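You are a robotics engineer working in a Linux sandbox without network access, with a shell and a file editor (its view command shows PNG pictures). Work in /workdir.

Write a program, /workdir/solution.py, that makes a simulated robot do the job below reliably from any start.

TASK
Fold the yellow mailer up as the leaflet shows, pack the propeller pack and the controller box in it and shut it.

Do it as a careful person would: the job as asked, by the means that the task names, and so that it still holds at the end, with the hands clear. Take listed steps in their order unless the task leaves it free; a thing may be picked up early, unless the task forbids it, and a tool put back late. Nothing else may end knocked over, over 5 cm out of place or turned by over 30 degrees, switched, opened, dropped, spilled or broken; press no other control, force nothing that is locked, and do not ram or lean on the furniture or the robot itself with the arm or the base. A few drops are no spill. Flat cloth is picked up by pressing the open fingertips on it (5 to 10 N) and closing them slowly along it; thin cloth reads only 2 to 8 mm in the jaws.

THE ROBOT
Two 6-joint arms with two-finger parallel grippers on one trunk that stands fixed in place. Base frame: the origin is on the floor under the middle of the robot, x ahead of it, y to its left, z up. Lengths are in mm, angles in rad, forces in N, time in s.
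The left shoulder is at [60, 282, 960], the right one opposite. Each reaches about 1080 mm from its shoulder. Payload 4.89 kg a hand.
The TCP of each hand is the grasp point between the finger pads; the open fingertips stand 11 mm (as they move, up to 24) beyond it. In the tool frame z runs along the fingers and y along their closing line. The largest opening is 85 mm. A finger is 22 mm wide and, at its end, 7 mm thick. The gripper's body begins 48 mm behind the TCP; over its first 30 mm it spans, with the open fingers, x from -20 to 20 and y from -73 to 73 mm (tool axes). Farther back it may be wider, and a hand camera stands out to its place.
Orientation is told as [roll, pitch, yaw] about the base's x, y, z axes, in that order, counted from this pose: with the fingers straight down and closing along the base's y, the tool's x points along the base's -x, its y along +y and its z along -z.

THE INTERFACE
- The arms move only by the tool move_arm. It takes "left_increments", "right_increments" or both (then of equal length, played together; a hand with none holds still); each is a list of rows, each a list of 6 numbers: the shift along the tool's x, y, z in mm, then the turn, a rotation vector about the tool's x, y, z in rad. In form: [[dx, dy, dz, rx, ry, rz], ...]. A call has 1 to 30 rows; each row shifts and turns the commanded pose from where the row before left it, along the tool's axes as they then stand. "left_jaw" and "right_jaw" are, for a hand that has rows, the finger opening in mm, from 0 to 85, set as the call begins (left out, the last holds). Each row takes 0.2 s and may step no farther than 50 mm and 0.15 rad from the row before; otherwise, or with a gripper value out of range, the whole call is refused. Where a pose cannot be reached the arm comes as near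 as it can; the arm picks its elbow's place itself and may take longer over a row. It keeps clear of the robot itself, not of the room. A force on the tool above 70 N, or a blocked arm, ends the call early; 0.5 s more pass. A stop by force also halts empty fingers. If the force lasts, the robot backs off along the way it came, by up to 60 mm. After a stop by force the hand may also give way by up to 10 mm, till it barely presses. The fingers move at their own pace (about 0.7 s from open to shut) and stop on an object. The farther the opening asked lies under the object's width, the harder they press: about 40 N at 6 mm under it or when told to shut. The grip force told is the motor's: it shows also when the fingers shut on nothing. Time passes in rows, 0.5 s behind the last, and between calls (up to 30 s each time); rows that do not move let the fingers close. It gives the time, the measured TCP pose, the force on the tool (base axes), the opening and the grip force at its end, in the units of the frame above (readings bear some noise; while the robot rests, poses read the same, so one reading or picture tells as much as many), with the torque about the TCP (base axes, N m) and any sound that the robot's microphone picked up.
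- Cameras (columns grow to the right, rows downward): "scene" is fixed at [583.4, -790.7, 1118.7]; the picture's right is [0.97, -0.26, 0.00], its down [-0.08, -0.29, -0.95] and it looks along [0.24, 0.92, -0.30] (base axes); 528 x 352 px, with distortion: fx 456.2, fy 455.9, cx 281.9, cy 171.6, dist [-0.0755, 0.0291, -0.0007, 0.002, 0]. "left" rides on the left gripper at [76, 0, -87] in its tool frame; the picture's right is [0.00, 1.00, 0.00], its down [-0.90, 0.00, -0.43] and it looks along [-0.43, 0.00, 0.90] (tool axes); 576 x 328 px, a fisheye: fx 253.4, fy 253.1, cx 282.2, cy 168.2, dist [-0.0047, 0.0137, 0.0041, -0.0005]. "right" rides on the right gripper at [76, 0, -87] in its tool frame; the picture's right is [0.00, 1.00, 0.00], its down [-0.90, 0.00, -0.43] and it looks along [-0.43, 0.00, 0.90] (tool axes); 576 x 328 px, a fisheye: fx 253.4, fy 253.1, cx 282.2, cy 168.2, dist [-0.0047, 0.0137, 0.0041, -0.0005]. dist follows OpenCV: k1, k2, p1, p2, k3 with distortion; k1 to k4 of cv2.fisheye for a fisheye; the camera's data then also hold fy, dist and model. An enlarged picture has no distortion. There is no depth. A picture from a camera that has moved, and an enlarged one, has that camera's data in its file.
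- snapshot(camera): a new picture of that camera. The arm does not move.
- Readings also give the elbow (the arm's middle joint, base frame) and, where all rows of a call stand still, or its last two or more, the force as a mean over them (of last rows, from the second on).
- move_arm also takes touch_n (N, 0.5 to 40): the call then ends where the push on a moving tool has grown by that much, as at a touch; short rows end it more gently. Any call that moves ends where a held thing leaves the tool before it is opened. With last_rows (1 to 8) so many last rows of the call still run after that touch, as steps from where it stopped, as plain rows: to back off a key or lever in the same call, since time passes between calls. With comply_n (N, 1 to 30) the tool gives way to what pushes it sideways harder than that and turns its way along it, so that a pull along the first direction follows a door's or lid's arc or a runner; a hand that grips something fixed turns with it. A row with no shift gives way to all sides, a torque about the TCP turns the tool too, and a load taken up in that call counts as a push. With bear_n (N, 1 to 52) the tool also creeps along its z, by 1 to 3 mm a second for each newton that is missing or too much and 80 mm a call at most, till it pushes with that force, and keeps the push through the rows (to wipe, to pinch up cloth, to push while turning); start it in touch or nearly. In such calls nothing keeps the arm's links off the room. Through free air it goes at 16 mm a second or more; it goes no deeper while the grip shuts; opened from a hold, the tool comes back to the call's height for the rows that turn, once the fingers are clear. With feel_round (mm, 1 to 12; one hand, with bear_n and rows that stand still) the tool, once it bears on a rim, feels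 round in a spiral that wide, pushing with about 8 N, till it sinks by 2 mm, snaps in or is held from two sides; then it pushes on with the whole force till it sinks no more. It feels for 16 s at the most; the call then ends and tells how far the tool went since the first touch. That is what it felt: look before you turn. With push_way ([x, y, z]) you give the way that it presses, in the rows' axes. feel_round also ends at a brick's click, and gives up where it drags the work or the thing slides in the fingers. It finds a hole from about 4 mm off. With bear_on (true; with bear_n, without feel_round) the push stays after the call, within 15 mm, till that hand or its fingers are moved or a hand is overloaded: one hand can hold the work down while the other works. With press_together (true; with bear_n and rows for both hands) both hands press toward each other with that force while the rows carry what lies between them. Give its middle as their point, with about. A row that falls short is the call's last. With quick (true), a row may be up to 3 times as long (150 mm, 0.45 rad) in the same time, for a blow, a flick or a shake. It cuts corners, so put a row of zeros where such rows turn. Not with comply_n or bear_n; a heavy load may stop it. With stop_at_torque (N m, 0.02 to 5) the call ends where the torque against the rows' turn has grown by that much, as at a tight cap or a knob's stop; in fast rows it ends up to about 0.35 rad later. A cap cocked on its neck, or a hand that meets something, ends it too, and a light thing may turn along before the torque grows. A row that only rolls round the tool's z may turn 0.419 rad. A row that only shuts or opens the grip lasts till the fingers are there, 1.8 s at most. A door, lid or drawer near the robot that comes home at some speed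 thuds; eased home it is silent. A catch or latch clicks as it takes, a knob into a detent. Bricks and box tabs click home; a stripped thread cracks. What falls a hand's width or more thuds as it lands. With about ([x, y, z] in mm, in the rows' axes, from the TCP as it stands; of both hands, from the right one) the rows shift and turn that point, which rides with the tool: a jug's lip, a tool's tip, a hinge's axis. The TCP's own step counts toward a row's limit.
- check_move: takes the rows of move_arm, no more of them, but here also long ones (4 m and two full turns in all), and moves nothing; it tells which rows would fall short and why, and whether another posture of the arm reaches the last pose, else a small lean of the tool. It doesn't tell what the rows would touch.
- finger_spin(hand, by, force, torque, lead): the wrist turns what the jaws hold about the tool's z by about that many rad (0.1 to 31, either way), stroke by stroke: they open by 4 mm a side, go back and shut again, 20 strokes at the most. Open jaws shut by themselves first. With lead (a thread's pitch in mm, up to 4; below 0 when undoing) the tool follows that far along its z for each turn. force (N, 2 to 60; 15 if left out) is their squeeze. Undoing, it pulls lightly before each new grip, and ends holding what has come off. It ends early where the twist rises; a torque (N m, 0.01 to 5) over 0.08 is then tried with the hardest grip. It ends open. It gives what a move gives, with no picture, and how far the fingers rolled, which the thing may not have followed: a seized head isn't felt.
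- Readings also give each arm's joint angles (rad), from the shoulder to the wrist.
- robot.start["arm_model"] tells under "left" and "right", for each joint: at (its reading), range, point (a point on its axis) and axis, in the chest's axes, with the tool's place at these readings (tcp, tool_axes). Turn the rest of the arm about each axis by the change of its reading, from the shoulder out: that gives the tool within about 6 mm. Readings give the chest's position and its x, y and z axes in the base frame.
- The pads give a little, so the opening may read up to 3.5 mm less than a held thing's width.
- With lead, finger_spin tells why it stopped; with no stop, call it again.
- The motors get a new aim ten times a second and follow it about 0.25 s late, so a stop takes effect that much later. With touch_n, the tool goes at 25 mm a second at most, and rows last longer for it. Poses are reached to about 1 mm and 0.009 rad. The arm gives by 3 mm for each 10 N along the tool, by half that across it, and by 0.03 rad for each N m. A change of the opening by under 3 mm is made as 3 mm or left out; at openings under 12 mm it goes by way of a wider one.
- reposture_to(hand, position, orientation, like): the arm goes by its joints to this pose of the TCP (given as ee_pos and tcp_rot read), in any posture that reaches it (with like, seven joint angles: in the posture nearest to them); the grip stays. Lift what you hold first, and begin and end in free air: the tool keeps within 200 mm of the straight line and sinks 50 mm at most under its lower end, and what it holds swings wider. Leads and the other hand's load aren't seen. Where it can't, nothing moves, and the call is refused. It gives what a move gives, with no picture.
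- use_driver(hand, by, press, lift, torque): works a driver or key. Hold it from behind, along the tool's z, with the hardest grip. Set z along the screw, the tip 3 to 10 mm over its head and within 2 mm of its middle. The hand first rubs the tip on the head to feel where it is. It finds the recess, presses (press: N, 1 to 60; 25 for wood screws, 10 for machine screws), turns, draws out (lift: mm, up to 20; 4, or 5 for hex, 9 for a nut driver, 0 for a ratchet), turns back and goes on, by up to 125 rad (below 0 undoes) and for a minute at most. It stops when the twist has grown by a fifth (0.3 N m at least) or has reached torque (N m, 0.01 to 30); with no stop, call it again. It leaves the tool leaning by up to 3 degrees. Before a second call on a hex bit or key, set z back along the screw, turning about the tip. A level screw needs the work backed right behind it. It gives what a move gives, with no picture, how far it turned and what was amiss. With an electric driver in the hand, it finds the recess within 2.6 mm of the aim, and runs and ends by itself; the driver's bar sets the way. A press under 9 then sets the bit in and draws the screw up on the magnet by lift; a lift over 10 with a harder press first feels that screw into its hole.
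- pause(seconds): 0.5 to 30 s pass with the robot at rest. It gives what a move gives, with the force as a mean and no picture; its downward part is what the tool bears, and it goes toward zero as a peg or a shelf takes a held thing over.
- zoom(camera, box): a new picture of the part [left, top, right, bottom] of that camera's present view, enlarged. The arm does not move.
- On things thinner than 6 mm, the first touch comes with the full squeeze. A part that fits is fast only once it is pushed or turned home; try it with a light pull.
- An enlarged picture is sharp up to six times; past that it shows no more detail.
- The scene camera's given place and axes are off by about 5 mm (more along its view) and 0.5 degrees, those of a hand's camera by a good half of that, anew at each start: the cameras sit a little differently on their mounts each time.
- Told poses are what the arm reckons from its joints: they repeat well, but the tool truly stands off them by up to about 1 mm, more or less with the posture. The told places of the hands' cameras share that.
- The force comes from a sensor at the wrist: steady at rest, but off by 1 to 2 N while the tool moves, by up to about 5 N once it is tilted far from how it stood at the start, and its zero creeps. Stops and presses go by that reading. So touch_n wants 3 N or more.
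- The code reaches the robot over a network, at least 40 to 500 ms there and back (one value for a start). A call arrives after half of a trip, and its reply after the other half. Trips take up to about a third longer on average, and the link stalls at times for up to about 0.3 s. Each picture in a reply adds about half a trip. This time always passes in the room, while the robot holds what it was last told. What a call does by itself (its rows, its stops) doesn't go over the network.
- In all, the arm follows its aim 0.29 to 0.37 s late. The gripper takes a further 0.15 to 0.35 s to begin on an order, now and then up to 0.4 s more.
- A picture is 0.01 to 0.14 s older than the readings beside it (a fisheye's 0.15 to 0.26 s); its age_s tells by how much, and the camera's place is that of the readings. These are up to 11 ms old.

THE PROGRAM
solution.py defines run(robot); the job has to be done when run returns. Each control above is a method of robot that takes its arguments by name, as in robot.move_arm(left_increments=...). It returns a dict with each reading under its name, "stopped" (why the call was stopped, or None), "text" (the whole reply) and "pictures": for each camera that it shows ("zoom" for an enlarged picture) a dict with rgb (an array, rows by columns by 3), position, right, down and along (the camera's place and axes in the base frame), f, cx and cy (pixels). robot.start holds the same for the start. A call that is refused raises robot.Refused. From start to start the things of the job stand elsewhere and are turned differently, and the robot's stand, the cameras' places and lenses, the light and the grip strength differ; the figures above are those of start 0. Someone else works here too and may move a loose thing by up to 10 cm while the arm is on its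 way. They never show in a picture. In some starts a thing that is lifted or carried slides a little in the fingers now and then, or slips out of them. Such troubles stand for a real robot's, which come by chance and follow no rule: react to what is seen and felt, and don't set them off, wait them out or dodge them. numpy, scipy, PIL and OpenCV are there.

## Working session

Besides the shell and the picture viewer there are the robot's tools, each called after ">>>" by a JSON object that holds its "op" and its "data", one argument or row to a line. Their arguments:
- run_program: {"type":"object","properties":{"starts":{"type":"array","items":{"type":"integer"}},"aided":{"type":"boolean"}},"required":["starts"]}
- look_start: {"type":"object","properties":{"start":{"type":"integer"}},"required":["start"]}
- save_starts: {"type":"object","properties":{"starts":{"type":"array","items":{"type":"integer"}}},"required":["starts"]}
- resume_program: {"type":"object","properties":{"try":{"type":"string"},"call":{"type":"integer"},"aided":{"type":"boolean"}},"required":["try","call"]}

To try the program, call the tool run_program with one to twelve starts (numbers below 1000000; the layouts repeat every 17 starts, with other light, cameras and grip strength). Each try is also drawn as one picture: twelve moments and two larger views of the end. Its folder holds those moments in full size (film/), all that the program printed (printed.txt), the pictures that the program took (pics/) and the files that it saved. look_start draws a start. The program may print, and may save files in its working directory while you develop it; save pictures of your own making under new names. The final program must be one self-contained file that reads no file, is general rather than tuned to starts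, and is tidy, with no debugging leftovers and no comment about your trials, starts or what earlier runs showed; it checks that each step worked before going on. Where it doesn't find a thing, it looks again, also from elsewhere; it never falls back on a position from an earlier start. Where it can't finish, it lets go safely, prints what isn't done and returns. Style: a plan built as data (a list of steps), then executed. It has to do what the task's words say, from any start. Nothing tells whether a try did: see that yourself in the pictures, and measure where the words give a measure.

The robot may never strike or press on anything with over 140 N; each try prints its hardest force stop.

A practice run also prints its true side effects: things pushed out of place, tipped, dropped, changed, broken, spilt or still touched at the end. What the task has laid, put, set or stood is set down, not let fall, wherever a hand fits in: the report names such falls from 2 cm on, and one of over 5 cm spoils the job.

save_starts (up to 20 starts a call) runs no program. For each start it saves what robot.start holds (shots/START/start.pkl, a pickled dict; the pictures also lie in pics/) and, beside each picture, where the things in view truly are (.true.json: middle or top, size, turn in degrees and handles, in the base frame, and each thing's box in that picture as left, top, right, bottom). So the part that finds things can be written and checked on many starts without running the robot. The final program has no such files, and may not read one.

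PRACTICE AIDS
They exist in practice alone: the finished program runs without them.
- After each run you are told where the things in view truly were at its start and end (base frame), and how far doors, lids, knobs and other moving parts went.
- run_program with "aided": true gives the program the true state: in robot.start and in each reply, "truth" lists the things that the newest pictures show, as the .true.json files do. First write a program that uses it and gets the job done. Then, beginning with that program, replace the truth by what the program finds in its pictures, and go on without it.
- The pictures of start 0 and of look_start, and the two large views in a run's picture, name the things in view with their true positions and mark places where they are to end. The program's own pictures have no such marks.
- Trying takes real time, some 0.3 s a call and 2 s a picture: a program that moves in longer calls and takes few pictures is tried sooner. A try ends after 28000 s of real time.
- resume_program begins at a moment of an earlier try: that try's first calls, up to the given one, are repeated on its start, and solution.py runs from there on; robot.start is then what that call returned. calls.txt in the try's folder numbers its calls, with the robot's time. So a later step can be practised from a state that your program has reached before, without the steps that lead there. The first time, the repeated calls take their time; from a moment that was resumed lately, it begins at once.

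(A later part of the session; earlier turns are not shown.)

>>> {"op": "run_program", "data": {
  "starts": [401,402,403,404,405,406,407,408,409,410,412,418]
}}

```text
start 401: the program ran to its end; ended at 888 s after 349 calls; force stops 0; side effects: none; picture: runs/077_start401/film.png
truly, at the start (base frame, mm): yellow mailer middle [784.0, 176.0, 752.0], turned 28.0 degrees; propeller pack middle [828.0, 486.0, 758.0], turned 144.0 degrees; yellow mailer inside top [783.0, 180.0, 753.0], turned 28.0 degrees; controller box middle [808.0, -61.0, 759.0], turned -132.0 degrees; yellow mailer tuck flap middle [671.0, 390.0, 751.0], turned to 0.0 degrees (shut 90.0, open 0.0); yellow mailer left inner wall middle [618.0, 88.0, 752.0], turned to -0.0 degrees (shut 90.0, open 0.0); yellow mailer left wall top middle [648.0, 104.0, 752.0], turned to -0.0 degrees (shut 90.0, open 0.0); yellow mailer left lid wing middle [619.0, 275.0, 752.0], turned to -0.0 degrees (shut 90.0, open 0.0); red plug middle [651.0, -353.0, 757.0], turned 0.0 degrees; yellow mailer left front ear middle [728.0, 54.0, 752.0], turned to -0.0 degrees (shut 90.0, open 0.0); yellow mailer lid middle [707.0, 322.0, 752.0], turned to -0.0 degrees (shut 90.0, open 0.0); yellow mailer left outer wall middle [678.0, 120.0, 752.0], turned to 0.0 degrees (shut 90.0, open 0.0); yellow plug middle [714.0, -360.0, 756.0], turned 0.0 degrees; yellow mailer right lid wing middle [796.0, 369.0, 752.0], turned to -0.0 degrees (shut 90.0, open 0.0); yellow mailer left back ear middle [651.0, 198.0, 752.0], turned to -0.0 degrees (shut 90.0, open 0.0); yellow mailer back wall middle [746.0, 250.0, 752.0], turned to -0.0 degrees (shut 90.0, open 0.0)
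truly, at the end (base frame, mm): yellow mailer middle [685.0, -12.0, 751.0], turned -90.0 degrees; propeller pack middle [679.0, -15.0, 779.0], turned 89.0 degrees; yellow mailer inside top [689.0, -12.0, 753.0], turned -90.0 degrees; controller box middle [688.0, -12.0, 762.0], turned 180.0 degrees; yellow mailer right wall top middle [684.0, -97.0, 814.0], turned to 92.2 degrees (shut 90.0, open 0.0); yellow mailer right lid wing middle [686.0, -88.0, 789.0], turned to 91.0 degrees (shut 90.0, open 0.0); yellow mailer right outer wall middle [684.0, -100.0, 783.0], turned to 89.6 degrees (shut 90.0, open 0.0); yellow mailer right inner wall middle [684.0, -93.0, 784.0], turned to 87.1 degrees (shut 90.0, open 0.0); yellow mailer lid middle [685.0, -12.0, 812.0], turned to 91.5 degrees (shut 90.0, open 0.0); yellow mailer left wall top middle [685.0, 73.0, 814.0], turned to 93.4 degrees (shut 90.0, open 0.0); yellow mailer front wall middle [633.0, -11.0, 783.0], turned to 89.3 degrees (shut 90.0, open 0.0); yellow mailer tuck flap middle [636.0, -12.0, 782.0], turned to 88.2 degrees (shut 90.0, open 0.0); red plug middle [651.0, -353.0, 757.0], turned 0.0 degrees
truly, parts that move: yellow mailer tuck flap turns from 90 (shut) to 0 (open) degrees: 0 at the start, 0 to 156.8 on the way, 88.2 at the end; yellow mailer left inner wall turns from 90 (shut) to 0 (open) degrees: -0 at the start, -0 to 99.3 on the way, 85.9 at the end; yellow mailer left wall top turns from 90 (shut) to 0 (open) degrees: -0 at the start, -0 to 99.5 on the way, 93.4 at the end; yellow mailer left lid wing turns from 90 (shut) to 0 (open) degrees: -0 at the start, -0 to 157.4 on the way, 89 at the end; yellow mailer left front ear turns from 90 (shut) to 0 (open) degrees: -0 at the start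, -26.9 to 163.6 on the way, 89.4 at the end; yellow mailer lid turns from 90 (shut) to 0 (open) degrees: -0 at the start, -49.5 to 91.5 on the way, 91.5 at the end; yellow mailer left outer wall turns from 90 (shut) to 0 (open) degrees: 0 at the start, 0 to 90.4 on the way, 89.6 at the end; yellow mailer right lid wing turns from 90 (shut) to 0 (open) degrees: -0 at the start, -0 to 163.6 on the way, 91 at the end
The mailer is packed and shut.

start 402: the program ran to its end; ended at 832 s after 331 calls; force stops 0; side effects: none; picture: runs/077_start402/film.png
truly, at the start (base frame, mm): yellow mailer middle [746.0, 37.0, 751.0], turned -102.0 degrees; propeller pack middle [776.0, 390.0, 758.0], turned 93.0 degrees; yellow mailer inside top [750.0, 36.0, 753.0], turned -102.0 degrees; controller box middle [761.0, -263.0, 759.0], turned -169.0 degrees; yellow mailer right inner wall middle [709.0, -148.0, 751.0], turned to -0.0 degrees (shut 90.0, open 0.0); yellow mailer right wall top middle [715.0, -115.0, 751.0], turned to -0.0 degrees (shut 90.0, open 0.0); yellow mailer right front ear middle [645.0, -52.0, 751.0], turned to -0.0 degrees (shut 90.0, open 0.0); yellow mailer right outer wall middle [722.0, -81.0, 751.0], turned to -0.0 degrees (shut 90.0, open 0.0); yellow mailer left front ear middle [688.0, 158.0, 751.0], turned to -0.0 degrees (shut 90.0, open 0.0); yellow mailer right back ear middle [805.0, -85.0, 751.0], turned to 0.0 degrees (shut 90.0, open 0.0); red plug middle [651.0, -453.0, 757.0], turned 0.0 degrees; yellow mailer left inner wall middle [784.0, 222.0, 751.0], turned to -0.0 degrees (shut 90.0, open 0.0); yellow mailer left wall top middle [777.0, 189.0, 751.0], turned to -0.0 degrees (shut 90.0, open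 0.0); yellow mailer front wall middle [665.0, 53.0, 751.0], turned to 0.0 degrees (shut 90.0, open 0.0); yellow mailer left outer wall middle [770.0, 154.0, 751.0], turned to -0.0 degrees (shut 90.0, open 0.0); yellow plug middle [714.0, -460.0, 756.0], turned 0.0 degrees
truly, at the end (base frame, mm): yellow mailer middle [673.0, -13.0, 751.0], turned -90.0 degrees; propeller pack middle [666.0, -12.0, 779.0], turned -91.0 degrees; yellow mailer inside top [677.0, -13.0, 753.0], turned -90.0 degrees; controller box middle [677.0, -15.0, 762.0], turned -180.0 degrees; yellow mailer right wall top middle [672.0, -98.0, 814.0], turned to 91.6 degrees (shut 90.0, open 0.0); yellow mailer right lid wing middle [674.0, -90.0, 789.0], turned to 90.1 degrees (shut 90.0, open 0.0); yellow mailer right outer wall middle [672.0, -101.0, 783.0], turned to 89.6 degrees (shut 90.0, open 0.0); yellow mailer right inner wall middle [672.0, -94.0, 784.0], turned to 87.7 degrees (shut 90.0, open 0.0); yellow mailer lid middle [673.0, -13.0, 812.0], turned to 91.5 degrees (shut 90.0, open 0.0); yellow mailer left wall top middle [673.0, 72.0, 814.0], turned to 92.4 degrees (shut 90.0, open 0.0); yellow mailer front wall middle [621.0, -13.0, 783.0], turned to 89.2 degrees (shut 90.0, open 0.0); yellow mailer tuck flap middle [624.0, -13.0, 782.0], turned to 88.1 degrees (shut 90.0, open 0.0)
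truly, parts that move: yellow mailer right inner wall turns from 90 (shut) to 0 (open) degrees: -0 at the start, -0 to 110.2 on the way, 87.7 at the end; yellow mailer right wall top turns from 90 (shut) to 0 (open) degrees: -0 at the start, -0 to 99.3 on the way, 91.6 at the end; yellow mailer right front ear turns from 90 (shut) to 0 (open) degrees: -0 at the start, -23 to 159.2 on the way, 89.4 at the end; yellow mailer right outer wall turns from 90 (shut) to 0 (open) degrees: -0 at the start, -0 to 90.4 on the way, 89.6 at the end; yellow mailer left front ear turns from 90 (shut) to 0 (open) degrees: -0 at the start, -23 to 169 on the way, 89.4 at the end; yellow mailer right back ear turns from 90 (shut) to 0 (open) degrees: 0 at the start, -66.3 to 158.2 on the way, 89.5 at the end; yellow mailer left inner wall turns from 90 (shut) to 0 (open) degrees: -0 at the start, -0 to 99.4 on the way, 87 at the end; yellow mailer left wall top turns from 90 (shut) to 0 (open) degrees: -0 at the start, -0 to 99.2 on the way, 92.4 at the end
The mailer is packed and shut.

start 403: the program ran to its end; ended at 913 s after 350 calls; force stops 0; side effects: none; picture: runs/077_start403/film.png
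truly, at the start (base frame, mm): yellow mailer middle [800.0, 27.0, 752.0], turned 33.0 degrees; propeller pack middle [970.0, 288.0, 758.0], turned -109.0 degrees; yellow mailer inside top [798.0, 30.0, 753.0], turned 33.0 degrees; controller box middle [910.0, -299.0, 759.0], turned -51.0 degrees; yellow mailer tuck flap middle [670.0, 231.0, 752.0], turned to 0.0 degrees (shut 90.0, open 0.0); yellow mailer lid middle [711.0, 165.0, 752.0], turned to 0.0 degrees (shut 90.0, open 0.0); red plug middle [702.0, -502.0, 757.0], turned 0.0 degrees; yellow mailer right lid wing middle [796.0, 219.0, 752.0], turned to -0.0 degrees (shut 90.0, open 0.0); yellow plug middle [765.0, -510.0, 756.0], turned 0.0 degrees; yellow mailer left lid wing middle [627.0, 111.0, 752.0], turned to -0.0 degrees (shut 90.0, open 0.0); yellow mailer left front ear middle [754.0, -100.0, 752.0], turned to -0.0 degrees (shut 90.0, open 0.0); yellow mailer left inner wall middle [641.0, -75.0, 752.0], turned to -0.0 degrees (shut 90.0, open 0.0); yellow mailer back wall middle [755.0, 97.0, 752.0], turned to -0.1 degrees (shut 90.0, open 0.0); yellow mailer left wall top middle [670.0, -57.0, 752.0], turned to -0.0 degrees (shut 90.0, open 0.0); yellow mailer right back ear middle [847.0, 153.0, 752.0], turned to -0.0 degrees (shut 90.0, open 0.0); yellow mailer left back ear middle [666.0, 37.0, 752.0], turned to -0.0 degrees (shut 90.0, open 0.0)
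truly, at the end (base frame, mm): yellow mailer middle [729.0, -14.0, 751.0], turned -91.0 degrees; propeller pack middle [725.0, -12.0, 779.0], turned 88.0 degrees; yellow mailer inside top [733.0, -14.0, 753.0], turned -91.0 degrees; controller box middle [733.0, -14.0, 762.0], turned -1.0 degrees; yellow mailer right wall top middle [728.0, -99.0, 814.0], turned to 93.3 degrees (shut 90.0, open 0.0); yellow mailer right lid wing middle [729.0, -89.0, 789.0], turned to 94.1 degrees (shut 90.0, open 0.0); yellow mailer right outer wall middle [727.0, -102.0, 783.0], turned to 89.6 degrees (shut 90.0, open 0.0); yellow mailer right inner wall middle [728.0, -95.0, 783.0], turned to 86.1 degrees (shut 90.0, open 0.0); yellow mailer lid middle [730.0, -14.0, 812.0], turned to 91.5 degrees (shut 90.0, open 0.0); yellow mailer front wall middle [677.0, -13.0, 783.0], turned to 89.2 degrees (shut 90.0, open 0.0); yellow mailer tuck flap middle [680.0, -13.0, 782.0], turned to 88.1 degrees (shut 90.0, open 0.0); yellow mailer left wall top middle [731.0, 72.0, 814.0], turned to 92.4 degrees (shut 90.0, open 0.0)
truly, parts that move: yellow mailer tuck flap turns from 90 (shut) to 0 (open) degrees: 0 at the start, 0 to 156.1 on the way, 88.1 at the end; yellow mailer lid turns from 90 (shut) to 0 (open) degrees: 0 at the start, -50.4 to 91.5 on the way, 91.5 at the end; yellow mailer right lid wing turns from 90 (shut) to 0 (open) degrees: -0 at the start, -0 to 167.7 on the way, 94.1 at the end; yellow mailer left lid wing turns from 90 (shut) to 0 (open) degrees: -0 at the start, -0 to 156.7 on the way, 89 at the end; yellow mailer left front ear turns from 90 (shut) to 0 (open) degrees: -0 at the start, -24.4 to 163.9 on the way, 89.4 at the end; yellow mailer left inner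 wall turns from 90 (shut) to 0 (open) degrees: -0 at the start, -0 to 99 on the way, 87 at the end; yellow mailer back wall turns from 90 (shut) to 0 (open) degrees: -0.1 at the start, -0.4 to 156.7 on the way, 91.2 at the end; yellow mailer left wall top turns from 90 (shut) to 0 (open) degrees: -0 at the start, -0 to 99.5 on the way, 92.4 at the end
The mailer is packed and shut.

start 404: the program ran to its end; ended at 918 s after 321 calls; force stops 0; side effects: none; picture: runs/077_start404/film.png
truly, at the start (base frame, mm): yellow mailer middle [755.0, 24.0, 752.0], turned -87.0 degrees; propeller pack middle [701.0, 290.0, 758.0], turned -156.0 degrees; yellow mailer inside top [759.0, 24.0, 753.0], turned -87.0 degrees; controller box middle [881.0, -240.0, 759.0], turned 103.0 degrees; red plug middle [651.0, -503.0, 757.0], turned 0.0 degrees; yellow mailer left front ear middle [668.0, 127.0, 752.0], turned to -0.0 degrees (shut 90.0, open 0.0); yellow mailer left inner wall middle [745.0, 212.0, 752.0], turned to -0.0 degrees (shut 90.0, open 0.0); yellow mailer left wall top middle [747.0, 178.0, 752.0], turned to -0.0 degrees (shut 90.0, open 0.0); yellow plug middle [714.0, -510.0, 756.0], turned 0.0 degrees; yellow mailer left outer wall middle [749.0, 144.0, 752.0], turned to 0.0 degrees (shut 90.0, open 0.0); yellow mailer front wall middle [673.0, 19.0, 752.0], turned to -0.0 degrees (shut 90.0, open 0.0)
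truly, at the end (base frame, mm): yellow mailer middle [692.0, -13.0, 751.0], turned -90.0 degrees; propeller pack middle [687.0, -14.0, 779.0], turned 88.0 degrees; yellow mailer inside top [696.0, -13.0, 753.0], turned -90.0 degrees; controller box middle [696.0, -14.0, 762.0], turned -180.0 degrees; yellow mailer right wall top middle [692.0, -98.0, 814.0], turned to 90.5 degrees (shut 90.0, open 0.0); yellow mailer right lid wing middle [693.0, -89.0, 789.0], turned to 91.1 degrees (shut 90.0, open 0.0); yellow mailer right outer wall middle [692.0, -101.0, 783.0], turned to 89.6 degrees (shut 90.0, open 0.0); yellow mailer right inner wall middle [692.0, -94.0, 784.0], turned to 88.8 degrees (shut 90.0, open 0.0); yellow mailer lid middle [692.0, -13.0, 812.0], turned to 91.4 degrees (shut 90.0, open 0.0); yellow mailer left wall top middle [692.0, 73.0, 814.0], turned to 93.0 degrees (shut 90.0, open 0.0); yellow mailer front wall middle [640.0, -13.0, 783.0], turned to 89.2 degrees (shut 90.0, open 0.0); yellow mailer tuck flap middle [643.0, -13.0, 782.0], turned to 88.3 degrees (shut 90.0, open 0.0)
truly, parts that move: yellow mailer left front ear turns from 90 (shut) to 0 (open) degrees: -0 at the start, -24 to 163.9 on the way, 89.4 at the end; yellow mailer left inner wall turns from 90 (shut) to 0 (open) degrees: -0 at the start, -0 to 109.4 on the way, 86.3 at the end; yellow mailer left wall top turns from 90 (shut) to 0 (open) degrees: -0 at the start, -0 to 99.4 on the way, 93 at the end; yellow mailer left outer wall turns from 90 (shut) to 0 (open) degrees: 0 at the start, 0 to 90.4 on the way, 89.6 at the end; yellow mailer front wall turns from 90 (shut) to 0 (open) degrees: -0 at the start, -2.7 to 145 on the way, 89.2 at the end; yellow mailer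 right front ear turns from 90 (shut) to 0 (open) degrees: -0 at the start, -24 to 162.2 on the way, 89.4 at the end; yellow mailer right inner wall turns from 90 (shut) to 0 (open) degrees: -0 at the start, -0 to 110.4 on the way, 88.8 at the end; yellow mailer right wall top turns from 90 (shut) to 0 (open) degrees: -0 at the start, -0 to 93.2 on the way, 90.5 at the end
The mailer is packed and shut.

start 405: the program ran to its end; ended at 971 s after 348 calls; force stops 0; side effects: none; picture: runs/077_start405/film.png
truly, at the start (base frame, mm): yellow mailer middle [767.0, -111.0, 752.0], turned -44.0 degrees; propeller pack middle [804.0, 217.0, 758.0], turned 44.0 degrees; yellow mailer inside top [769.0, -108.0, 753.0], turned -44.0 degrees; controller box middle [769.0, -357.0, 759.0], turned -15.0 degrees; red plug middle [652.0, -502.0, 757.0], turned 0.0 degrees; yellow mailer right front ear middle [788.0, -245.0, 752.0], turned to -0.0 degrees (shut 90.0, open 0.0); yellow mailer front wall middle [709.0, -171.0, 752.0], turned to -0.0 degrees (shut 90.0, open 0.0); yellow plug middle [715.0, -510.0, 756.0], turned 0.0 degrees; yellow mailer left front ear middle [633.0, -96.0, 752.0], turned to -0.0 degrees (shut 90.0, open 0.0); yellow mailer right outer wall middle [853.0, -194.0, 752.0], turned to 0.0 degrees (shut 90.0, open 0.0); yellow mailer left inner wall middle [630.0, 19.0, 752.0], turned to -0.0 degrees (shut 90.0, open 0.0); yellow mailer right wall top middle [879.0, -218.0, 752.0], turned to -0.0 degrees (shut 90.0, open 0.0); yellow mailer left lid wing middle [808.0, 77.0, 752.0], turned to -0.0 degrees (shut 90.0, open 0.0); yellow mailer left back ear middle [745.0, 22.0, 752.0], turned to -0.0 degrees (shut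 90.0, open 0.0); yellow mailer right inner wall middle [903.0, -242.0, 752.0], turned to -0.0 degrees (shut 90.0, open 0.0); yellow mailer left wall top middle [655.0, -4.0, 752.0], turned to -0.0 degrees (shut 90.0, open 0.0)
truly, at the end (base frame, mm): yellow mailer middle [680.0, -12.0, 751.0], turned -92.0 degrees; propeller pack middle [674.0, -13.0, 779.0], turned -93.0 degrees; yellow mailer inside top [684.0, -12.0, 753.0], turned -92.0 degrees; controller box middle [683.0, -13.0, 762.0], turned -2.0 degrees; yellow mailer right wall top middle [677.0, -97.0, 814.0], turned to 93.1 degrees (shut 90.0, open 0.0); yellow mailer right lid wing middle [678.0, -89.0, 790.0], turned to 91.0 degrees (shut 90.0, open 0.0); yellow mailer right outer wall middle [677.0, -101.0, 783.0], turned to 89.6 degrees (shut 90.0, open 0.0); yellow mailer right inner wall middle [677.0, -94.0, 783.0], turned to 86.3 degrees (shut 90.0, open 0.0); yellow mailer lid middle [680.0, -12.0, 813.0], turned to 90.9 degrees (shut 90.0, open 0.0); yellow mailer left wall top middle [683.0, 73.0, 814.0], turned to 93.3 degrees (shut 90.0, open 0.0); yellow mailer tuck flap middle [631.0, -11.0, 783.0], turned to 88.8 degrees (shut 90.0, open 0.0); yellow mailer front wall middle [628.0, -10.0, 783.0], turned to 89.3 degrees (shut 90.0, open 0.0)
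truly, parts that move: yellow mailer right front ear turns from 90 (shut) to 0 (open) degrees: -0 at the start, -22.3 to 162.9 on the way, 89.4 at the end; yellow mailer front wall turns from 90 (shut) to 0 (open) degrees: -0 at the start, -2.5 to 144.4 on the way, 89.3 at the end; yellow mailer left front ear turns from 90 (shut) to 0 (open) degrees: -0 at the start, -22.3 to 162.2 on the way, 89.4 at the end; yellow mailer right outer wall turns from 90 (shut) to 0 (open) degrees: 0 at the start, 0 to 90.4 on the way, 89.6 at the end; yellow mailer left inner wall turns from 90 (shut) to 0 (open) degrees: -0 at the start, -0 to 99.2 on the way, 86 at the end; yellow mailer right wall top turns from 90 (shut) to 0 (open) degrees: -0 at the start, -0 to 99.4 on the way, 93.1 at the end; yellow mailer left lid wing turns from 90 (shut) to 0 (open) degrees: -0 at the start, -0 to 159.2 on the way, 89.2 at the end; yellow mailer left back ear turns from 90 (shut) to 0 (open) degrees: -0 at the start, -54.2 to 156.4 on the way, 89.5 at the end
Trouble with 'move the propeller pack out of the way': stopped in row 6 (left hand): the held thing left the tool; the commanded pose is now the measured one
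The mailer is packed and shut.

start 406: the program ran to its end; ended at 898 s after 338 calls; force stops 0; side effects: none; picture: runs/077_start406/film.png
truly, at the start (base frame, mm): yellow mailer middle [746.0, -50.0, 751.0], turned -58.0 degrees; propeller pack middle [743.0, 241.0, 758.0], turned 136.0 degrees; yellow mailer inside top [749.0, -48.0, 753.0], turned -58.0 degrees; controller box middle [863.0, -329.0, 759.0], turned -129.0 degrees; yellow mailer left inner wall middle [646.0, 111.0, 751.0], turned to -0.0 degrees (shut 90.0, open 0.0); yellow mailer left wall top middle [664.0, 82.0, 751.0], turned to -0.0 degrees (shut 90.0, open 0.0); yellow mailer right front ear middle [733.0, -184.0, 751.0], turned to -0.0 degrees (shut 90.0, open 0.0); red plug middle [652.0, -552.0, 757.0], turned 0.0 degrees; yellow mailer left outer wall middle [683.0, 52.0, 751.0], turned to -0.0 degrees (shut 90.0, open 0.0); yellow plug middle [715.0, -560.0, 756.0], turned 0.0 degrees; yellow mailer left back ear middle [759.0, 84.0, 751.0], turned to 0.0 degrees (shut 90.0, open 0.0); yellow mailer right inner wall middle [845.0, -211.0, 751.0], turned to -0.0 degrees (shut 90.0, open 0.0); yellow mailer right wall top middle [827.0, -182.0, 751.0], turned to -0.0 degrees (shut 90.0, open 0.0); yellow mailer left front ear middle [620.0, -1.0, 751.0], turned to -0.0 degrees (shut 90.0, open 0.0); yellow mailer right outer wall middle [809.0, -152.0, 751.0], turned to -0.0 degrees (shut 90.0, open 0.0); yellow mailer front wall middle [676.0, -94.0, 751.0], turned to 0.0 degrees (shut 90.0, open 0.0)
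truly, at the end (base frame, mm): yellow mailer middle [678.0, -10.0, 751.0], turned -89.0 degrees; propeller pack middle [671.0, -8.0, 779.0], turned 92.0 degrees; yellow mailer inside top [682.0, -10.0, 753.0], turned -89.0 degrees; controller box middle [683.0, -13.0, 762.0], turned -178.0 degrees; yellow mailer right wall top middle [680.0, -95.0, 814.0], turned to 92.3 degrees (shut 90.0, open 0.0); yellow mailer right lid wing middle [681.0, -87.0, 789.0], turned to 89.7 degrees (shut 90.0, open 0.0); yellow mailer right outer wall middle [680.0, -99.0, 783.0], turned to 89.6 degrees (shut 90.0, open 0.0); yellow mailer right inner wall middle [680.0, -91.0, 784.0], turned to 87.1 degrees (shut 90.0, open 0.0); yellow mailer lid middle [678.0, -10.0, 812.0], turned to 91.5 degrees (shut 90.0, open 0.0); yellow mailer left wall top middle [676.0, 75.0, 814.0], turned to 91.8 degrees (shut 90.0, open 0.0); yellow mailer front wall middle [626.0, -11.0, 783.0], turned to 89.2 degrees (shut 90.0, open 0.0); yellow mailer tuck flap middle [629.0, -11.0, 782.0], turned to 88.1 degrees (shut 90.0, open 0.0)
truly, parts that move: yellow mailer left inner wall turns from 90 (shut) to 0 (open) degrees: -0 at the start, -0 to 110.1 on the way, 87.6 at the end; yellow mailer left wall top turns from 90 (shut) to 0 (open) degrees: -0 at the start, -0 to 99.1 on the way, 91.8 at the end; yellow mailer right front ear turns from 90 (shut) to 0 (open) degrees: -0 at the start, -22.9 to 158.8 on the way, 89.4 at the end; yellow mailer left outer wall turns from 90 (shut) to 0 (open) degrees: -0 at the start, -0 to 90.4 on the way, 89.6 at the end; yellow mailer left back ear turns from 90 (shut) to 0 (open) degrees: 0 at the start, -65 to 156 on the way, 89.5 at the end; yellow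 mailer right inner wall turns from 90 (shut) to 0 (open) degrees: -0 at the start, -0 to 110.4 on the way, 87.1 at the end; yellow mailer right wall top turns from 90 (shut) to 0 (open) degrees: -0 at the start, -0 to 99.3 on the way, 92.3 at the end; yellow mailer left front ear turns from 90 (shut) to 0 (open) degrees: -0 at the start, -22.9 to 168.1 on the way, 89.4 at the end
The mailer is packed and shut.

start 407: the program ran to its end; ended at 861 s after 342 calls; force stops 0; side effects: none; picture: runs/077_start407/film.png
truly, at the start (base frame, mm): yellow mailer middle [751.0, 65.0, 752.0], turned -72.0 degrees; propeller pack middle [899.0, 332.0, 758.0], turned -142.0 degrees; yellow mailer inside top [755.0, 66.0, 753.0], turned -72.0 degrees; controller box middle [888.0, -271.0, 759.0], turned -124.0 degrees; yellow mailer left inner wall middle [693.0, 244.0, 752.0], turned to -0.0 degrees (shut 90.0, open 0.0); yellow mailer left wall top middle [703.0, 212.0, 752.0], turned to -0.0 degrees (shut 90.0, open 0.0); red plug middle [651.0, -453.0, 757.0], turned 0.0 degrees; yellow mailer left outer wall middle [714.0, 179.0, 752.0], turned to 0.0 degrees (shut 90.0, open 0.0); yellow mailer left back ear middle [796.0, 192.0, 752.0], turned to -0.0 degrees (shut 90.0, open 0.0); yellow mailer left front ear middle [640.0, 142.0, 752.0], turned to -0.0 degrees (shut 90.0, open 0.0); yellow mailer left lid wing middle [877.0, 211.0, 752.0], turned to -0.0 degrees (shut 90.0, open 0.0); yellow plug middle [714.0, -460.0, 756.0], turned 0.0 degrees; yellow mailer back wall middle [830.0, 91.0, 752.0], turned to -0.0 degrees (shut 90.0, open 0.0)
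truly, at the end (base frame, mm): yellow mailer middle [686.0, -14.0, 751.0], turned -94.0 degrees; propeller pack middle [682.0, -15.0, 779.0], turned 85.0 degrees; yellow mailer inside top [690.0, -15.0, 753.0], turned -94.0 degrees; controller box middle [690.0, -13.0, 762.0], turned 177.0 degrees; yellow mailer right wall top middle [680.0, -99.0, 814.0], turned to 93.0 degrees (shut 90.0, open 0.0); yellow mailer right lid wing middle [682.0, -91.0, 789.0], turned to 90.6 degrees (shut 90.0, open 0.0); yellow mailer right outer wall middle [680.0, -103.0, 783.0], turned to 89.6 degrees (shut 90.0, open 0.0); yellow mailer right inner wall middle [681.0, -96.0, 783.0], turned to 86.3 degrees (shut 90.0, open 0.0); yellow mailer lid middle [687.0, -14.0, 812.0], turned to 91.5 degrees (shut 90.0, open 0.0); yellow mailer front wall middle [634.0, -11.0, 783.0], turned to 89.2 degrees (shut 90.0, open 0.0); yellow mailer tuck flap middle [637.0, -11.0, 782.0], turned to 88.1 degrees (shut 90.0, open 0.0); yellow mailer left wall top middle [692.0, 71.0, 814.0], turned to 90.5 degrees (shut 90.0, open 0.0)
truly, parts that move: yellow mailer left inner wall turns from 90 (shut) to 0 (open) degrees: -0 at the start, -0 to 110.1 on the way, 88.8 at the end; yellow mailer left wall top turns from 90 (shut) to 0 (open) degrees: -0 at the start, -0 to 99.6 on the way, 90.5 at the end; yellow mailer left outer wall turns from 90 (shut) to 0 (open) degrees: 0 at the start, 0 to 90.4 on the way, 89.6 at the end; yellow mailer left back ear turns from 90 (shut) to 0 (open) degrees: -0 at the start, -57.8 to 158.5 on the way, 89.5 at the end; yellow mailer left front ear turns from 90 (shut) to 0 (open) degrees: -0 at the start, -26.4 to 157.2 on the way, 89.4 at the end; yellow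 mailer left lid wing turns from 90 (shut) to 0 (open) degrees: -0 at the start, -0 to 157.8 on the way, 89 at the end; yellow mailer back wall turns from 90 (shut) to 0 (open) degrees: -0 at the start, -0.2 to 154.8 on the way, 91.2 at the end; yellow mailer right inner wall turns from 90 (shut) to 0 (open) degrees: -0 at the start, -0 to 101 on the way, 86.3 at the end
Trouble with 'pack the controller box': stopped in row 15 (right hand): the held thing left the tool; the commanded pose is now the measured one
The mailer is packed and shut.

start 408: the program ran to its end; ended at 965 s after 341 calls; force stops 0; side effects: none; picture: runs/077_start408/film.png
truly, at the start (base frame, mm): yellow mailer middle [730.0, -10.0, 752.0], turned -122.0 degrees; propeller pack middle [948.0, 307.0, 758.0], turned 28.0 degrees; yellow mailer inside top [733.0, -12.0, 753.0], turned -122.0 degrees; controller box middle [778.0, -283.0, 759.0], turned 90.0 degrees; yellow mailer right inner wall middle [629.0, -170.0, 752.0], turned to -0.0 degrees (shut 90.0, open 0.0); yellow mailer right wall top middle [647.0, -141.0, 752.0], turned to -0.0 degrees (shut 90.0, open 0.0); yellow mailer left front ear middle [718.0, 125.0, 752.0], turned to -0.0 degrees (shut 90.0, open 0.0); yellow mailer right front ear middle [603.0, -57.0, 752.0], turned to -0.0 degrees (shut 90.0, open 0.0); yellow mailer right outer wall middle [666.0, -111.0, 752.0], turned to 0.0 degrees (shut 90.0, open 0.0); yellow mailer left inner wall middle [830.0, 150.0, 752.0], turned to -0.0 degrees (shut 90.0, open 0.0); yellow mailer left wall top middle [812.0, 121.0, 752.0], turned to -0.0 degrees (shut 90.0, open 0.0); yellow mailer left outer wall middle [794.0, 92.0, 752.0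], turned to 0.0 degrees (shut 90.0, open 0.0); yellow mailer right back ear middle [741.0, -144.0, 752.0], turned to -0.0 degrees (shut 90.0, open 0.0); yellow mailer front wall middle [660.0, 34.0, 752.0], turned to -0.0 degrees (shut 90.0, open 0.0); yellow mailer right lid wing middle [815.0, -182.0, 752.0], turned to -0.0 degrees (shut 90.0, open 0.0); yellow mailer left back ear middle [856.0, 38.0, 752.0], turned to -0.0 degrees (shut 90.0, open 0.0)
truly, at the end (base frame, mm): yellow mailer middle [680.0, -8.0, 751.0], turned -91.0 degrees; propeller pack middle [675.0, -7.0, 779.0], turned -91.0 degrees; yellow mailer inside top [684.0, -8.0, 753.0], turned -91.0 degrees; controller box middle [684.0, -8.0, 762.0], turned 0.0 degrees; yellow mailer right wall top middle [679.0, -93.0, 814.0], turned to 92.5 degrees (shut 90.0, open 0.0); yellow mailer right lid wing middle [681.0, -85.0, 789.0], turned to 89.8 degrees (shut 90.0, open 0.0); yellow mailer right outer wall middle [679.0, -97.0, 783.0], turned to 89.6 degrees (shut 90.0, open 0.0); yellow mailer right inner wall middle [679.0, -90.0, 784.0], turned to 86.9 degrees (shut 90.0, open 0.0); yellow mailer lid middle [681.0, -8.0, 812.0], turned to 91.5 degrees (shut 90.0, open 0.0); yellow mailer left wall top middle [681.0, 77.0, 814.0], turned to 93.0 degrees (shut 90.0, open 0.0); yellow mailer front wall middle [628.0, -8.0, 783.0], turned to 89.2 degrees (shut 90.0, open 0.0); yellow mailer tuck flap middle [631.0, -8.0, 782.0], turned to 88.1 degrees (shut 90.0, open 0.0)
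truly, parts that move: yellow mailer right inner wall turns from 90 (shut) to 0 (open) degrees: -0 at the start, -0 to 101.4 on the way, 86.9 at the end; yellow mailer right wall top turns from 90 (shut) to 0 (open) degrees: -0 at the start, -0 to 93.8 on the way, 92.5 at the end; yellow mailer left front ear turns from 90 (shut) to 0 (open) degrees: -0 at the start, -26.9 to 159.8 on the way, 89.4 at the end; yellow mailer right front ear turns from 90 (shut) to 0 (open) degrees: -0 at the start, -26.9 to 167.7 on the way, 89.4 at the end; yellow mailer right outer wall turns from 90 (shut) to 0 (open) degrees: 0 at the start, 0 to 90.6 on the way, 89.6 at the end; yellow mailer left inner wall turns from 90 (shut) to 0 (open) degrees: -0 at the start, -0 to 110 on the way, 86.4 at the end; yellow mailer left wall top turns from 90 (shut) to 0 (open) degrees: -0 at the start, -0 to 99.6 on the way, 93 at the end; yellow mailer left outer wall turns from 90 (shut) to 0 (open) degrees: 0 at the start, 0 to 90.4 on the way, 89.6 at the end
The mailer is packed and shut.

start 409: the program ran to its end; ended at 820 s after 329 calls; force stops 0; side effects: none; picture: runs/077_start409/film.png
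truly, at the start (base frame, mm): yellow mailer middle [807.0, 186.0, 752.0], turned -152.0 degrees; propeller pack middle [815.0, 440.0, 758.0], turned 110.0 degrees; yellow mailer inside top [809.0, 182.0, 753.0], turned -152.0 degrees; controller box middle [677.0, -147.0, 759.0], turned -51.0 degrees; yellow mailer right inner wall middle [640.0, 98.0, 752.0], turned to -0.0 degrees (shut 90.0, open 0.0); yellow mailer right lid wing middle [794.0, -6.0, 752.0], turned to -0.0 degrees (shut 90.0, open 0.0); yellow mailer right back ear middle [749.0, 64.0, 752.0], turned to -0.0 degrees (shut 90.0, open 0.0); yellow mailer right wall top middle [670.0, 114.0, 752.0], turned to -0.0 degrees (shut 90.0, open 0.0); yellow mailer right outer wall middle [701.0, 130.0, 752.0], turned to 0.0 degrees (shut 90.0, open 0.0); yellow mailer right front ear middle [674.0, 208.0, 752.0], turned to -0.0 degrees (shut 90.0, open 0.0); red plug middle [651.0, -403.0, 757.0], turned 0.0 degrees; yellow mailer lid middle [883.0, 40.0, 752.0], turned to -0.0 degrees (shut 90.0, open 0.0); yellow mailer back wall middle [845.0, 112.0, 752.0], turned to -0.0 degrees (shut 90.0, open 0.0); yellow mailer tuck flap middle [919.0, -28.0, 751.0], turned to 0.0 degrees (shut 90.0, open 0.0); yellow plug middle [714.0, -410.0, 756.0], turned 0.0 degrees
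truly, at the end (base frame, mm): yellow mailer middle [690.0, -8.0, 751.0], turned -88.0 degrees; propeller pack middle [685.0, -11.0, 779.0], turned 91.0 degrees; yellow mailer inside top [694.0, -7.0, 753.0], turned -88.0 degrees; controller box middle [693.0, -8.0, 762.0], turned 2.0 degrees; yellow mailer right wall top middle [693.0, -93.0, 814.0], turned to 92.1 degrees (shut 90.0, open 0.0); yellow mailer right lid wing middle [694.0, -85.0, 789.0], turned to 89.4 degrees (shut 90.0, open 0.0); yellow mailer right outer wall middle [693.0, -96.0, 783.0], turned to 89.6 degrees (shut 90.0, open 0.0); yellow mailer right inner wall middle [693.0, -89.0, 784.0], turned to 87.3 degrees (shut 90.0, open 0.0); yellow mailer lid middle [690.0, -8.0, 812.0], turned to 91.5 degrees (shut 90.0, open 0.0); yellow mailer left wall top middle [687.0, 78.0, 814.0], turned to 93.2 degrees (shut 90.0, open 0.0); yellow mailer front wall middle [638.0, -9.0, 783.0], turned to 89.2 degrees (shut 90.0, open 0.0); yellow mailer tuck flap middle [641.0, -9.0, 782.0], turned to 88.1 degrees (shut 90.0, open 0.0)
truly, parts that move: yellow mailer right inner wall turns from 90 (shut) to 0 (open) degrees: -0 at the start, -0 to 110 on the way, 87.3 at the end; yellow mailer right lid wing turns from 90 (shut) to 0 (open) degrees: -0 at the start, -0 to 160.3 on the way, 89.4 at the end; yellow mailer right back ear turns from 90 (shut) to 0 (open) degrees: -0 at the start, -59.7 to 153.1 on the way, 89.5 at the end; yellow mailer right wall top turns from 90 (shut) to 0 (open) degrees: -0 at the start, -0 to 96.5 on the way, 92.1 at the end; yellow mailer right outer wall turns from 90 (shut) to 0 (open) degrees: 0 at the start, 0 to 90.6 on the way, 89.6 at the end; yellow mailer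 right front ear turns from 90 (shut) to 0 (open) degrees: -0 at the start, -24.8 to 169.6 on the way, 89.4 at the end; yellow mailer lid turns from 90 (shut) to 0 (open) degrees: -0 at the start, -47.9 to 91.5 on the way, 91.5 at the end; yellow mailer back wall turns from 90 (shut) to 0 (open) degrees: -0 at the start, -0.1 to 155.3 on the way, 91.2 at the end
The mailer is packed and shut.

start 410: the program ran to its end; ended at 903 s after 333 calls; force stops 0; side effects: none; picture: runs/077_start410/film.png
truly, at the start (base frame, mm): yellow mailer middle [797.0, -49.0, 752.0], turned -2.0 degrees; propeller pack middle [732.0, 334.0, 758.0], turned -6.0 degrees; yellow mailer inside top [798.0, -45.0, 753.0], turned -2.0 degrees; controller box middle [862.0, -325.0, 759.0], turned -41.0 degrees; yellow mailer left lid wing middle [704.0, 119.0, 752.0], turned to -0.0 degrees (shut 90.0, open 0.0); yellow mailer left back ear middle [693.0, 37.0, 752.0], turned to -0.0 degrees (shut 90.0, open 0.0); yellow mailer tuck flap middle [807.0, 193.0, 752.0], turned to 0.0 degrees (shut 90.0, open 0.0); yellow mailer lid middle [804.0, 115.0, 752.0], turned to 0.0 degrees (shut 90.0, open 0.0); yellow mailer left inner wall middle [609.0, -41.0, 752.0], turned to -0.0 degrees (shut 90.0, open 0.0); yellow mailer left wall top middle [643.0, -43.0, 752.0], turned to -0.0 degrees (shut 90.0, open 0.0); yellow mailer left outer wall middle [678.0, -44.0, 752.0], turned to -0.0 degrees (shut 90.0, open 0.0); red plug middle [651.0, -452.0, 757.0], turned 0.0 degrees; yellow mailer back wall middle [801.0, 34.0, 752.0], turned to -0.1 degrees (shut 90.0, open 0.0); yellow plug middle [715.0, -460.0, 756.0], turned 0.0 degrees; yellow mailer left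 front ear middle [687.0, -126.0, 752.0], turned to -0.0 degrees (shut 90.0, open 0.0); yellow mailer front wall middle [794.0, -132.0, 752.0], turned to -0.0 degrees (shut 90.0, open 0.0)
truly, at the end (base frame, mm): yellow mailer middle [679.0, -9.0, 751.0], turned -90.0 degrees; propeller pack middle [673.0, -9.0, 779.0], turned -90.0 degrees; yellow mailer inside top [683.0, -9.0, 753.0], turned -90.0 degrees; controller box middle [682.0, -7.0, 762.0], turned 2.0 degrees; yellow mailer right wall top middle [680.0, -94.0, 814.0], turned to 93.5 degrees (shut 90.0, open 0.0); yellow mailer right lid wing middle [681.0, -86.0, 789.0], turned to 89.8 degrees (shut 90.0, open 0.0); yellow mailer right outer wall middle [680.0, -97.0, 783.0], turned to 89.6 degrees (shut 90.0, open 0.0); yellow mailer right inner wall middle [679.0, -90.0, 783.0], turned to 85.9 degrees (shut 90.0, open 0.0); yellow mailer lid middle [679.0, -9.0, 812.0], turned to 91.3 degrees (shut 90.0, open 0.0); yellow mailer left wall top middle [679.0, 76.0, 814.0], turned to 93.6 degrees (shut 90.0, open 0.0); yellow mailer front wall middle [627.0, -9.0, 783.0], turned to 89.2 degrees (shut 90.0, open 0.0); yellow mailer tuck flap middle [630.0, -9.0, 782.0], turned to 88.3 degrees (shut 90.0, open 0.0)
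truly, parts that move: yellow mailer left lid wing turns from 90 (shut) to 0 (open) degrees: -0 at the start, -0 to 162.1 on the way, 90.6 at the end; yellow mailer left back ear turns from 90 (shut) to 0 (open) degrees: -0 at the start, -67.2 to 155.3 on the way, 89.5 at the end; yellow mailer tuck flap turns from 90 (shut) to 0 (open) degrees: 0 at the start, -0.1 to 156.1 on the way, 88.3 at the end; yellow mailer lid turns from 90 (shut) to 0 (open) degrees: 0 at the start, -51.2 to 91.5 on the way, 91.3 at the end; yellow mailer left inner wall turns from 90 (shut) to 0 (open) degrees: -0 at the start, -0 to 100.1 on the way, 85.8 at the end; yellow mailer left wall top turns from 90 (shut) to 0 (open) degrees: -0 at the start, -0 to 99.2 on the way, 93.6 at the end; yellow mailer left outer wall turns from 90 (shut) to 0 (open) degrees: -0 at the start, -0 to 90.4 on the way, 89.6 at the end; yellow mailer back wall turns from 90 (shut) to 0 (open) degrees: -0.1 at the start, -0.3 to 157.7 on the way, 91.2 at the end
The mailer is packed and shut.

start 412: the program ran to its end; ended at 902 s after 352 calls; force stops 0; side effects: none; picture: runs/077_start412/film.png
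truly, at the start (base frame, mm): yellow mailer middle [805.0, -47.0, 752.0], turned 29.0 degrees; propeller pack middle [788.0, 425.0, 758.0], turned 176.0 degrees; yellow mailer inside top [803.0, -44.0, 753.0], turned 29.0 degrees; controller box middle [818.0, -273.0, 759.0], turned -76.0 degrees; yellow mailer left inner wall middle [639.0, -139.0, 752.0], turned to -0.0 degrees (shut 90.0, open 0.0); yellow mailer left wall top middle [669.0, -122.0, 752.0], turned to -0.0 degrees (shut 90.0, open 0.0); yellow mailer left front ear middle [750.0, -171.0, 752.0], turned to -0.0 degrees (shut 90.0, open 0.0); yellow mailer left outer wall middle [700.0, -105.0, 752.0], turned to 0.0 degrees (shut 90.0, open 0.0); yellow mailer tuck flap middle [687.0, 165.0, 751.0], turned to 0.0 degrees (shut 90.0, open 0.0); yellow mailer left lid wing middle [638.0, 48.0, 752.0], turned to -0.0 degrees (shut 90.0, open 0.0); red plug middle [651.0, -453.0, 757.0], turned 0.0 degrees; yellow mailer left back ear middle [671.0, -28.0, 752.0], turned to -0.0 degrees (shut 90.0, open 0.0); yellow plug middle [714.0, -460.0, 756.0], turned 0.0 degrees; yellow mailer lid middle [725.0, 97.0, 752.0], turned to -0.0 degrees (shut 90.0, open 0.0); yellow mailer front wall middle [845.0, -120.0, 752.0], turned to -0.0 degrees (shut 90.0, open 0.0); yellow mailer back wall middle [764.0, 26.0, 752.0], turned to -0.0 degrees (shut 90.0, open 0.0)
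truly, at the end (base frame, mm): yellow mailer middle [681.0, -9.0, 751.0], turned -88.0 degrees; propeller pack middle [677.0, -9.0, 779.0], turned 90.0 degrees; yellow mailer inside top [685.0, -9.0, 753.0], turned -88.0 degrees; controller box middle [684.0, -9.0, 762.0], turned 2.0 degrees; yellow mailer right wall top middle [684.0, -94.0, 814.0], turned to 91.0 degrees (shut 90.0, open 0.0); yellow mailer right lid wing middle [685.0, -85.0, 789.0], turned to 90.5 degrees (shut 90.0, open 0.0); yellow mailer right outer wall middle [684.0, -97.0, 783.0], turned to 89.6 degrees (shut 90.0, open 0.0); yellow mailer right inner wall middle [684.0, -90.0, 784.0], turned to 88.3 degrees (shut 90.0, open 0.0); yellow mailer lid middle [682.0, -9.0, 812.0], turned to 91.5 degrees (shut 90.0, open 0.0); yellow mailer left wall top middle [679.0, 77.0, 814.0], turned to 92.5 degrees (shut 90.0, open 0.0); yellow mailer front wall middle [630.0, -10.0, 783.0], turned to 89.2 degrees (shut 90.0, open 0.0); yellow mailer tuck flap middle [633.0, -10.0, 782.0], turned to 88.1 degrees (shut 90.0, open 0.0)
truly, parts that move: yellow mailer left inner wall turns from 90 (shut) to 0 (open) degrees: -0 at the start, -0 to 104.3 on the way, 86.8 at the end; yellow mailer left wall top turns from 90 (shut) to 0 (open) degrees: -0 at the start, -0 to 99.4 on the way, 92.5 at the end; yellow mailer left front ear turns from 90 (shut) to 0 (open) degrees: -0 at the start, -22.1 to 164.4 on the way, 89.4 at the end; yellow mailer left outer wall turns from 90 (shut) to 0 (open) degrees: 0 at the start, 0 to 90.4 on the way, 89.6 at the end; yellow mailer tuck flap turns from 90 (shut) to 0 (open) degrees: 0 at the start, 0 to 155.7 on the way, 88.1 at the end; yellow mailer left lid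 wing turns from 90 (shut) to 0 (open) degrees: -0 at the start, -0 to 155.5 on the way, 89 at the end; yellow mailer left back ear turns from 90 (shut) to 0 (open) degrees: -0 at the start, -63.7 to 156.5 on the way, 89.5 at the end; yellow mailer lid turns from 90 (shut) to 0 (open) degrees: -0 at the start, -50.3 to 91.5 on the way, 91.5 at the end
The mailer is packed and shut.

start 418: the program ran to its end; ended at 977 s after 394 calls; force stops 0; side effects: none; picture: runs/077_start418/film.png
truly, at the start (base frame, mm): yellow mailer middle [784.0, 176.0, 752.0], turned 28.0 degrees; propeller pack middle [828.0, 486.0, 758.0], turned 144.0 degrees; yellow mailer inside top [783.0, 180.0, 753.0], turned 28.0 degrees; controller box middle [808.0, -61.0, 759.0], turned -132.0 degrees; red plug middle [651.0, -353.0, 757.0], turned 0.0 degrees; yellow mailer left inner wall middle [618.0, 88.0, 752.0], turned to -0.0 degrees (shut 90.0, open 0.0); yellow mailer left wall top middle [648.0, 104.0, 752.0], turned to -0.0 degrees (shut 90.0, open 0.0); yellow plug middle [714.0, -360.0, 756.0], turned 0.0 degrees; yellow mailer left front ear middle [728.0, 54.0, 752.0], turned to -0.0 degrees (shut 90.0, open 0.0)
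truly, at the end (base frame, mm): yellow mailer middle [685.0, -9.0, 751.0], turned -90.0 degrees; propeller pack middle [670.0, -8.0, 779.0], turned 90.0 degrees; yellow mailer inside top [689.0, -9.0, 753.0], turned -90.0 degrees; controller box middle [690.0, -10.0, 762.0], turned -179.0 degrees; yellow mailer right wall top middle [685.0, -95.0, 814.0], turned to 91.2 degrees (shut 90.0, open 0.0); yellow mailer right lid wing middle [686.0, -87.0, 789.0], turned to 89.9 degrees (shut 90.0, open 0.0); yellow mailer right outer wall middle [685.0, -98.0, 783.0], turned to 89.6 degrees (shut 90.0, open 0.0); yellow mailer right inner wall middle [685.0, -91.0, 784.0], turned to 88.1 degrees (shut 90.0, open 0.0); yellow mailer lid middle [685.0, -9.0, 812.0], turned to 91.5 degrees (shut 90.0, open 0.0); yellow mailer left wall top middle [685.0, 76.0, 814.0], turned to 92.0 degrees (shut 90.0, open 0.0); yellow mailer front wall middle [633.0, -9.0, 783.0], turned to 89.2 degrees (shut 90.0, open 0.0); yellow mailer tuck flap middle [636.0, -9.0, 782.0], turned to 88.1 degrees (shut 90.0, open 0.0); red plug middle [651.0, -353.0, 757.0], turned 0.0 degrees
truly, parts that move: yellow mailer left inner wall turns from 90 (shut) to 0 (open) degrees: -0 at the start, -0 to 110.1 on the way, 87.3 at the end; yellow mailer left wall top turns from 90 (shut) to 0 (open) degrees: -0 at the start, -0 to 99.6 on the way, 92 at the end; yellow mailer left front ear turns from 90 (shut) to 0 (open) degrees: -0 at the start, -27.6 to 158.5 on the way, 89.4 at the end; yellow mailer left lid wing turns from 90 (shut) to 0 (open) degrees: -0 at the start, -0 to 159.3 on the way, 89 at the end; yellow mailer lid turns from 90 (shut) to 0 (open) degrees: -0 at the start, -49.3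 to 91.5 on the way, 91.5 at the end; yellow mailer left back ear turns from 90 (shut) to 0 (open) degrees: -0 at the start, -61.9 to 160.8 on the way, 89.5 at the end; yellow mailer tuck flap turns from 90 (shut) to 0 (open) degrees: 0 at the start, 0 to 156.5 on the way, 88.1 at the end; yellow mailer right lid wing turns from 90 (shut) to 0 (open) degrees: -0 at the start, -0 to 160.4 on the way, 89.9 at the end
Trouble with 'move the controller box out of the way': stopped in row 7 (right hand): the held thing left the tool; the commanded pose is now the measured one
Trouble with 'fold the tuck flap': stopped in row 12 (right hand): the held thing left the tool; the commanded pose is now the measured one
The mailer is packed and shut.
```

View /workdir/runs/077_start418/film.png

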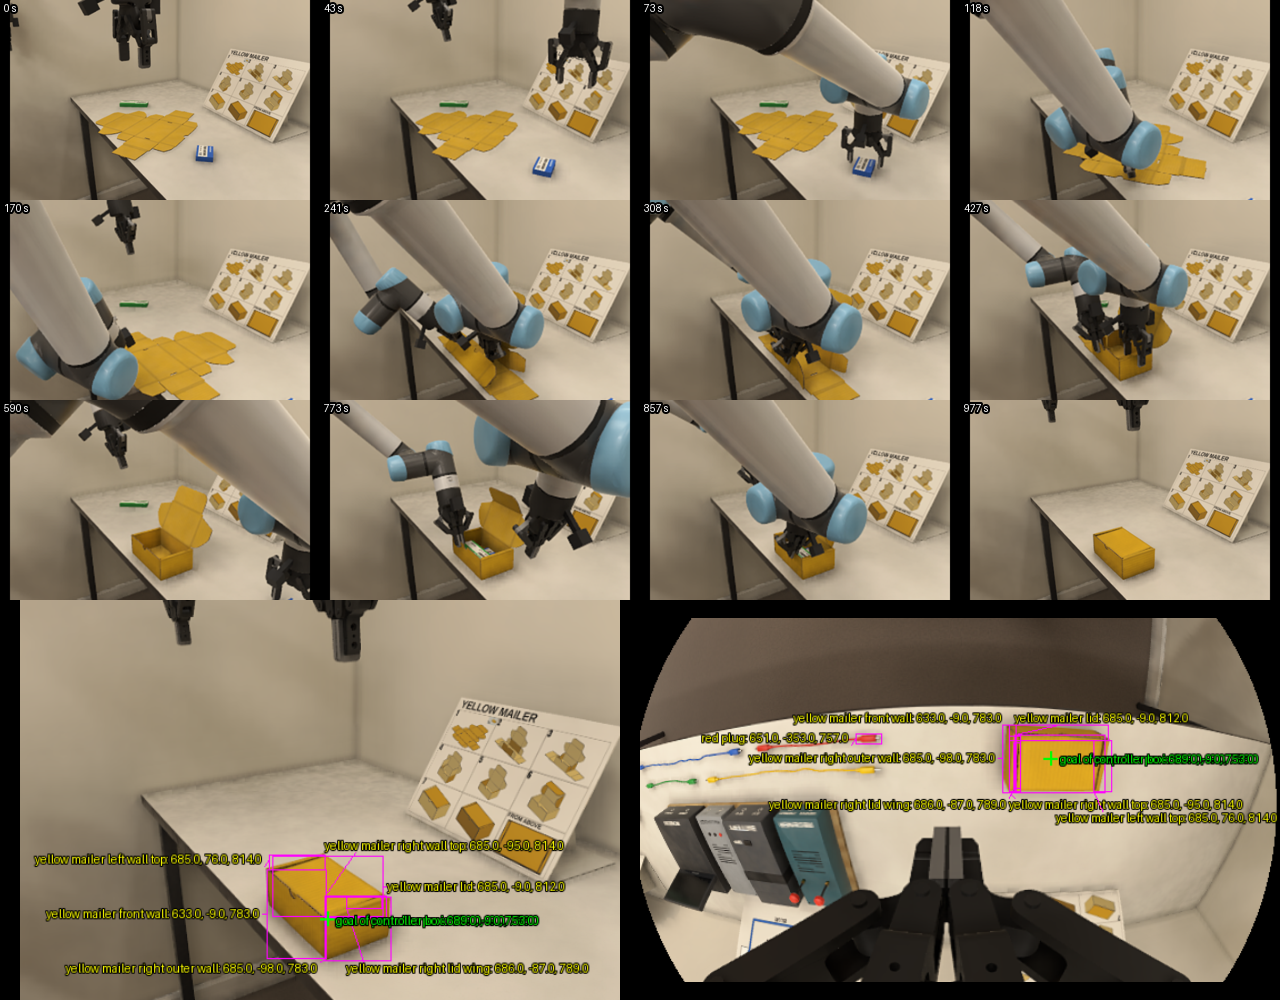

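```bash
cd /workdir; cmp solution.py clean_v8.py && cmp solution.py runs/077_start418/solution.py && echo "final file is the tested one"; grep -l Trouble runs/07[567]_*/printed.txt; grep -L "packed and shut" runs/07[567]_*/printed.txt
```

```text
final file is the tested one
runs/075_start307/printed.txt
runs/075_start309/printed.txt
runs/075_start313/printed.txt
runs/077_start405/printed.txt
runs/077_start407/printed.txt
runs/077_start418/printed.txt
```

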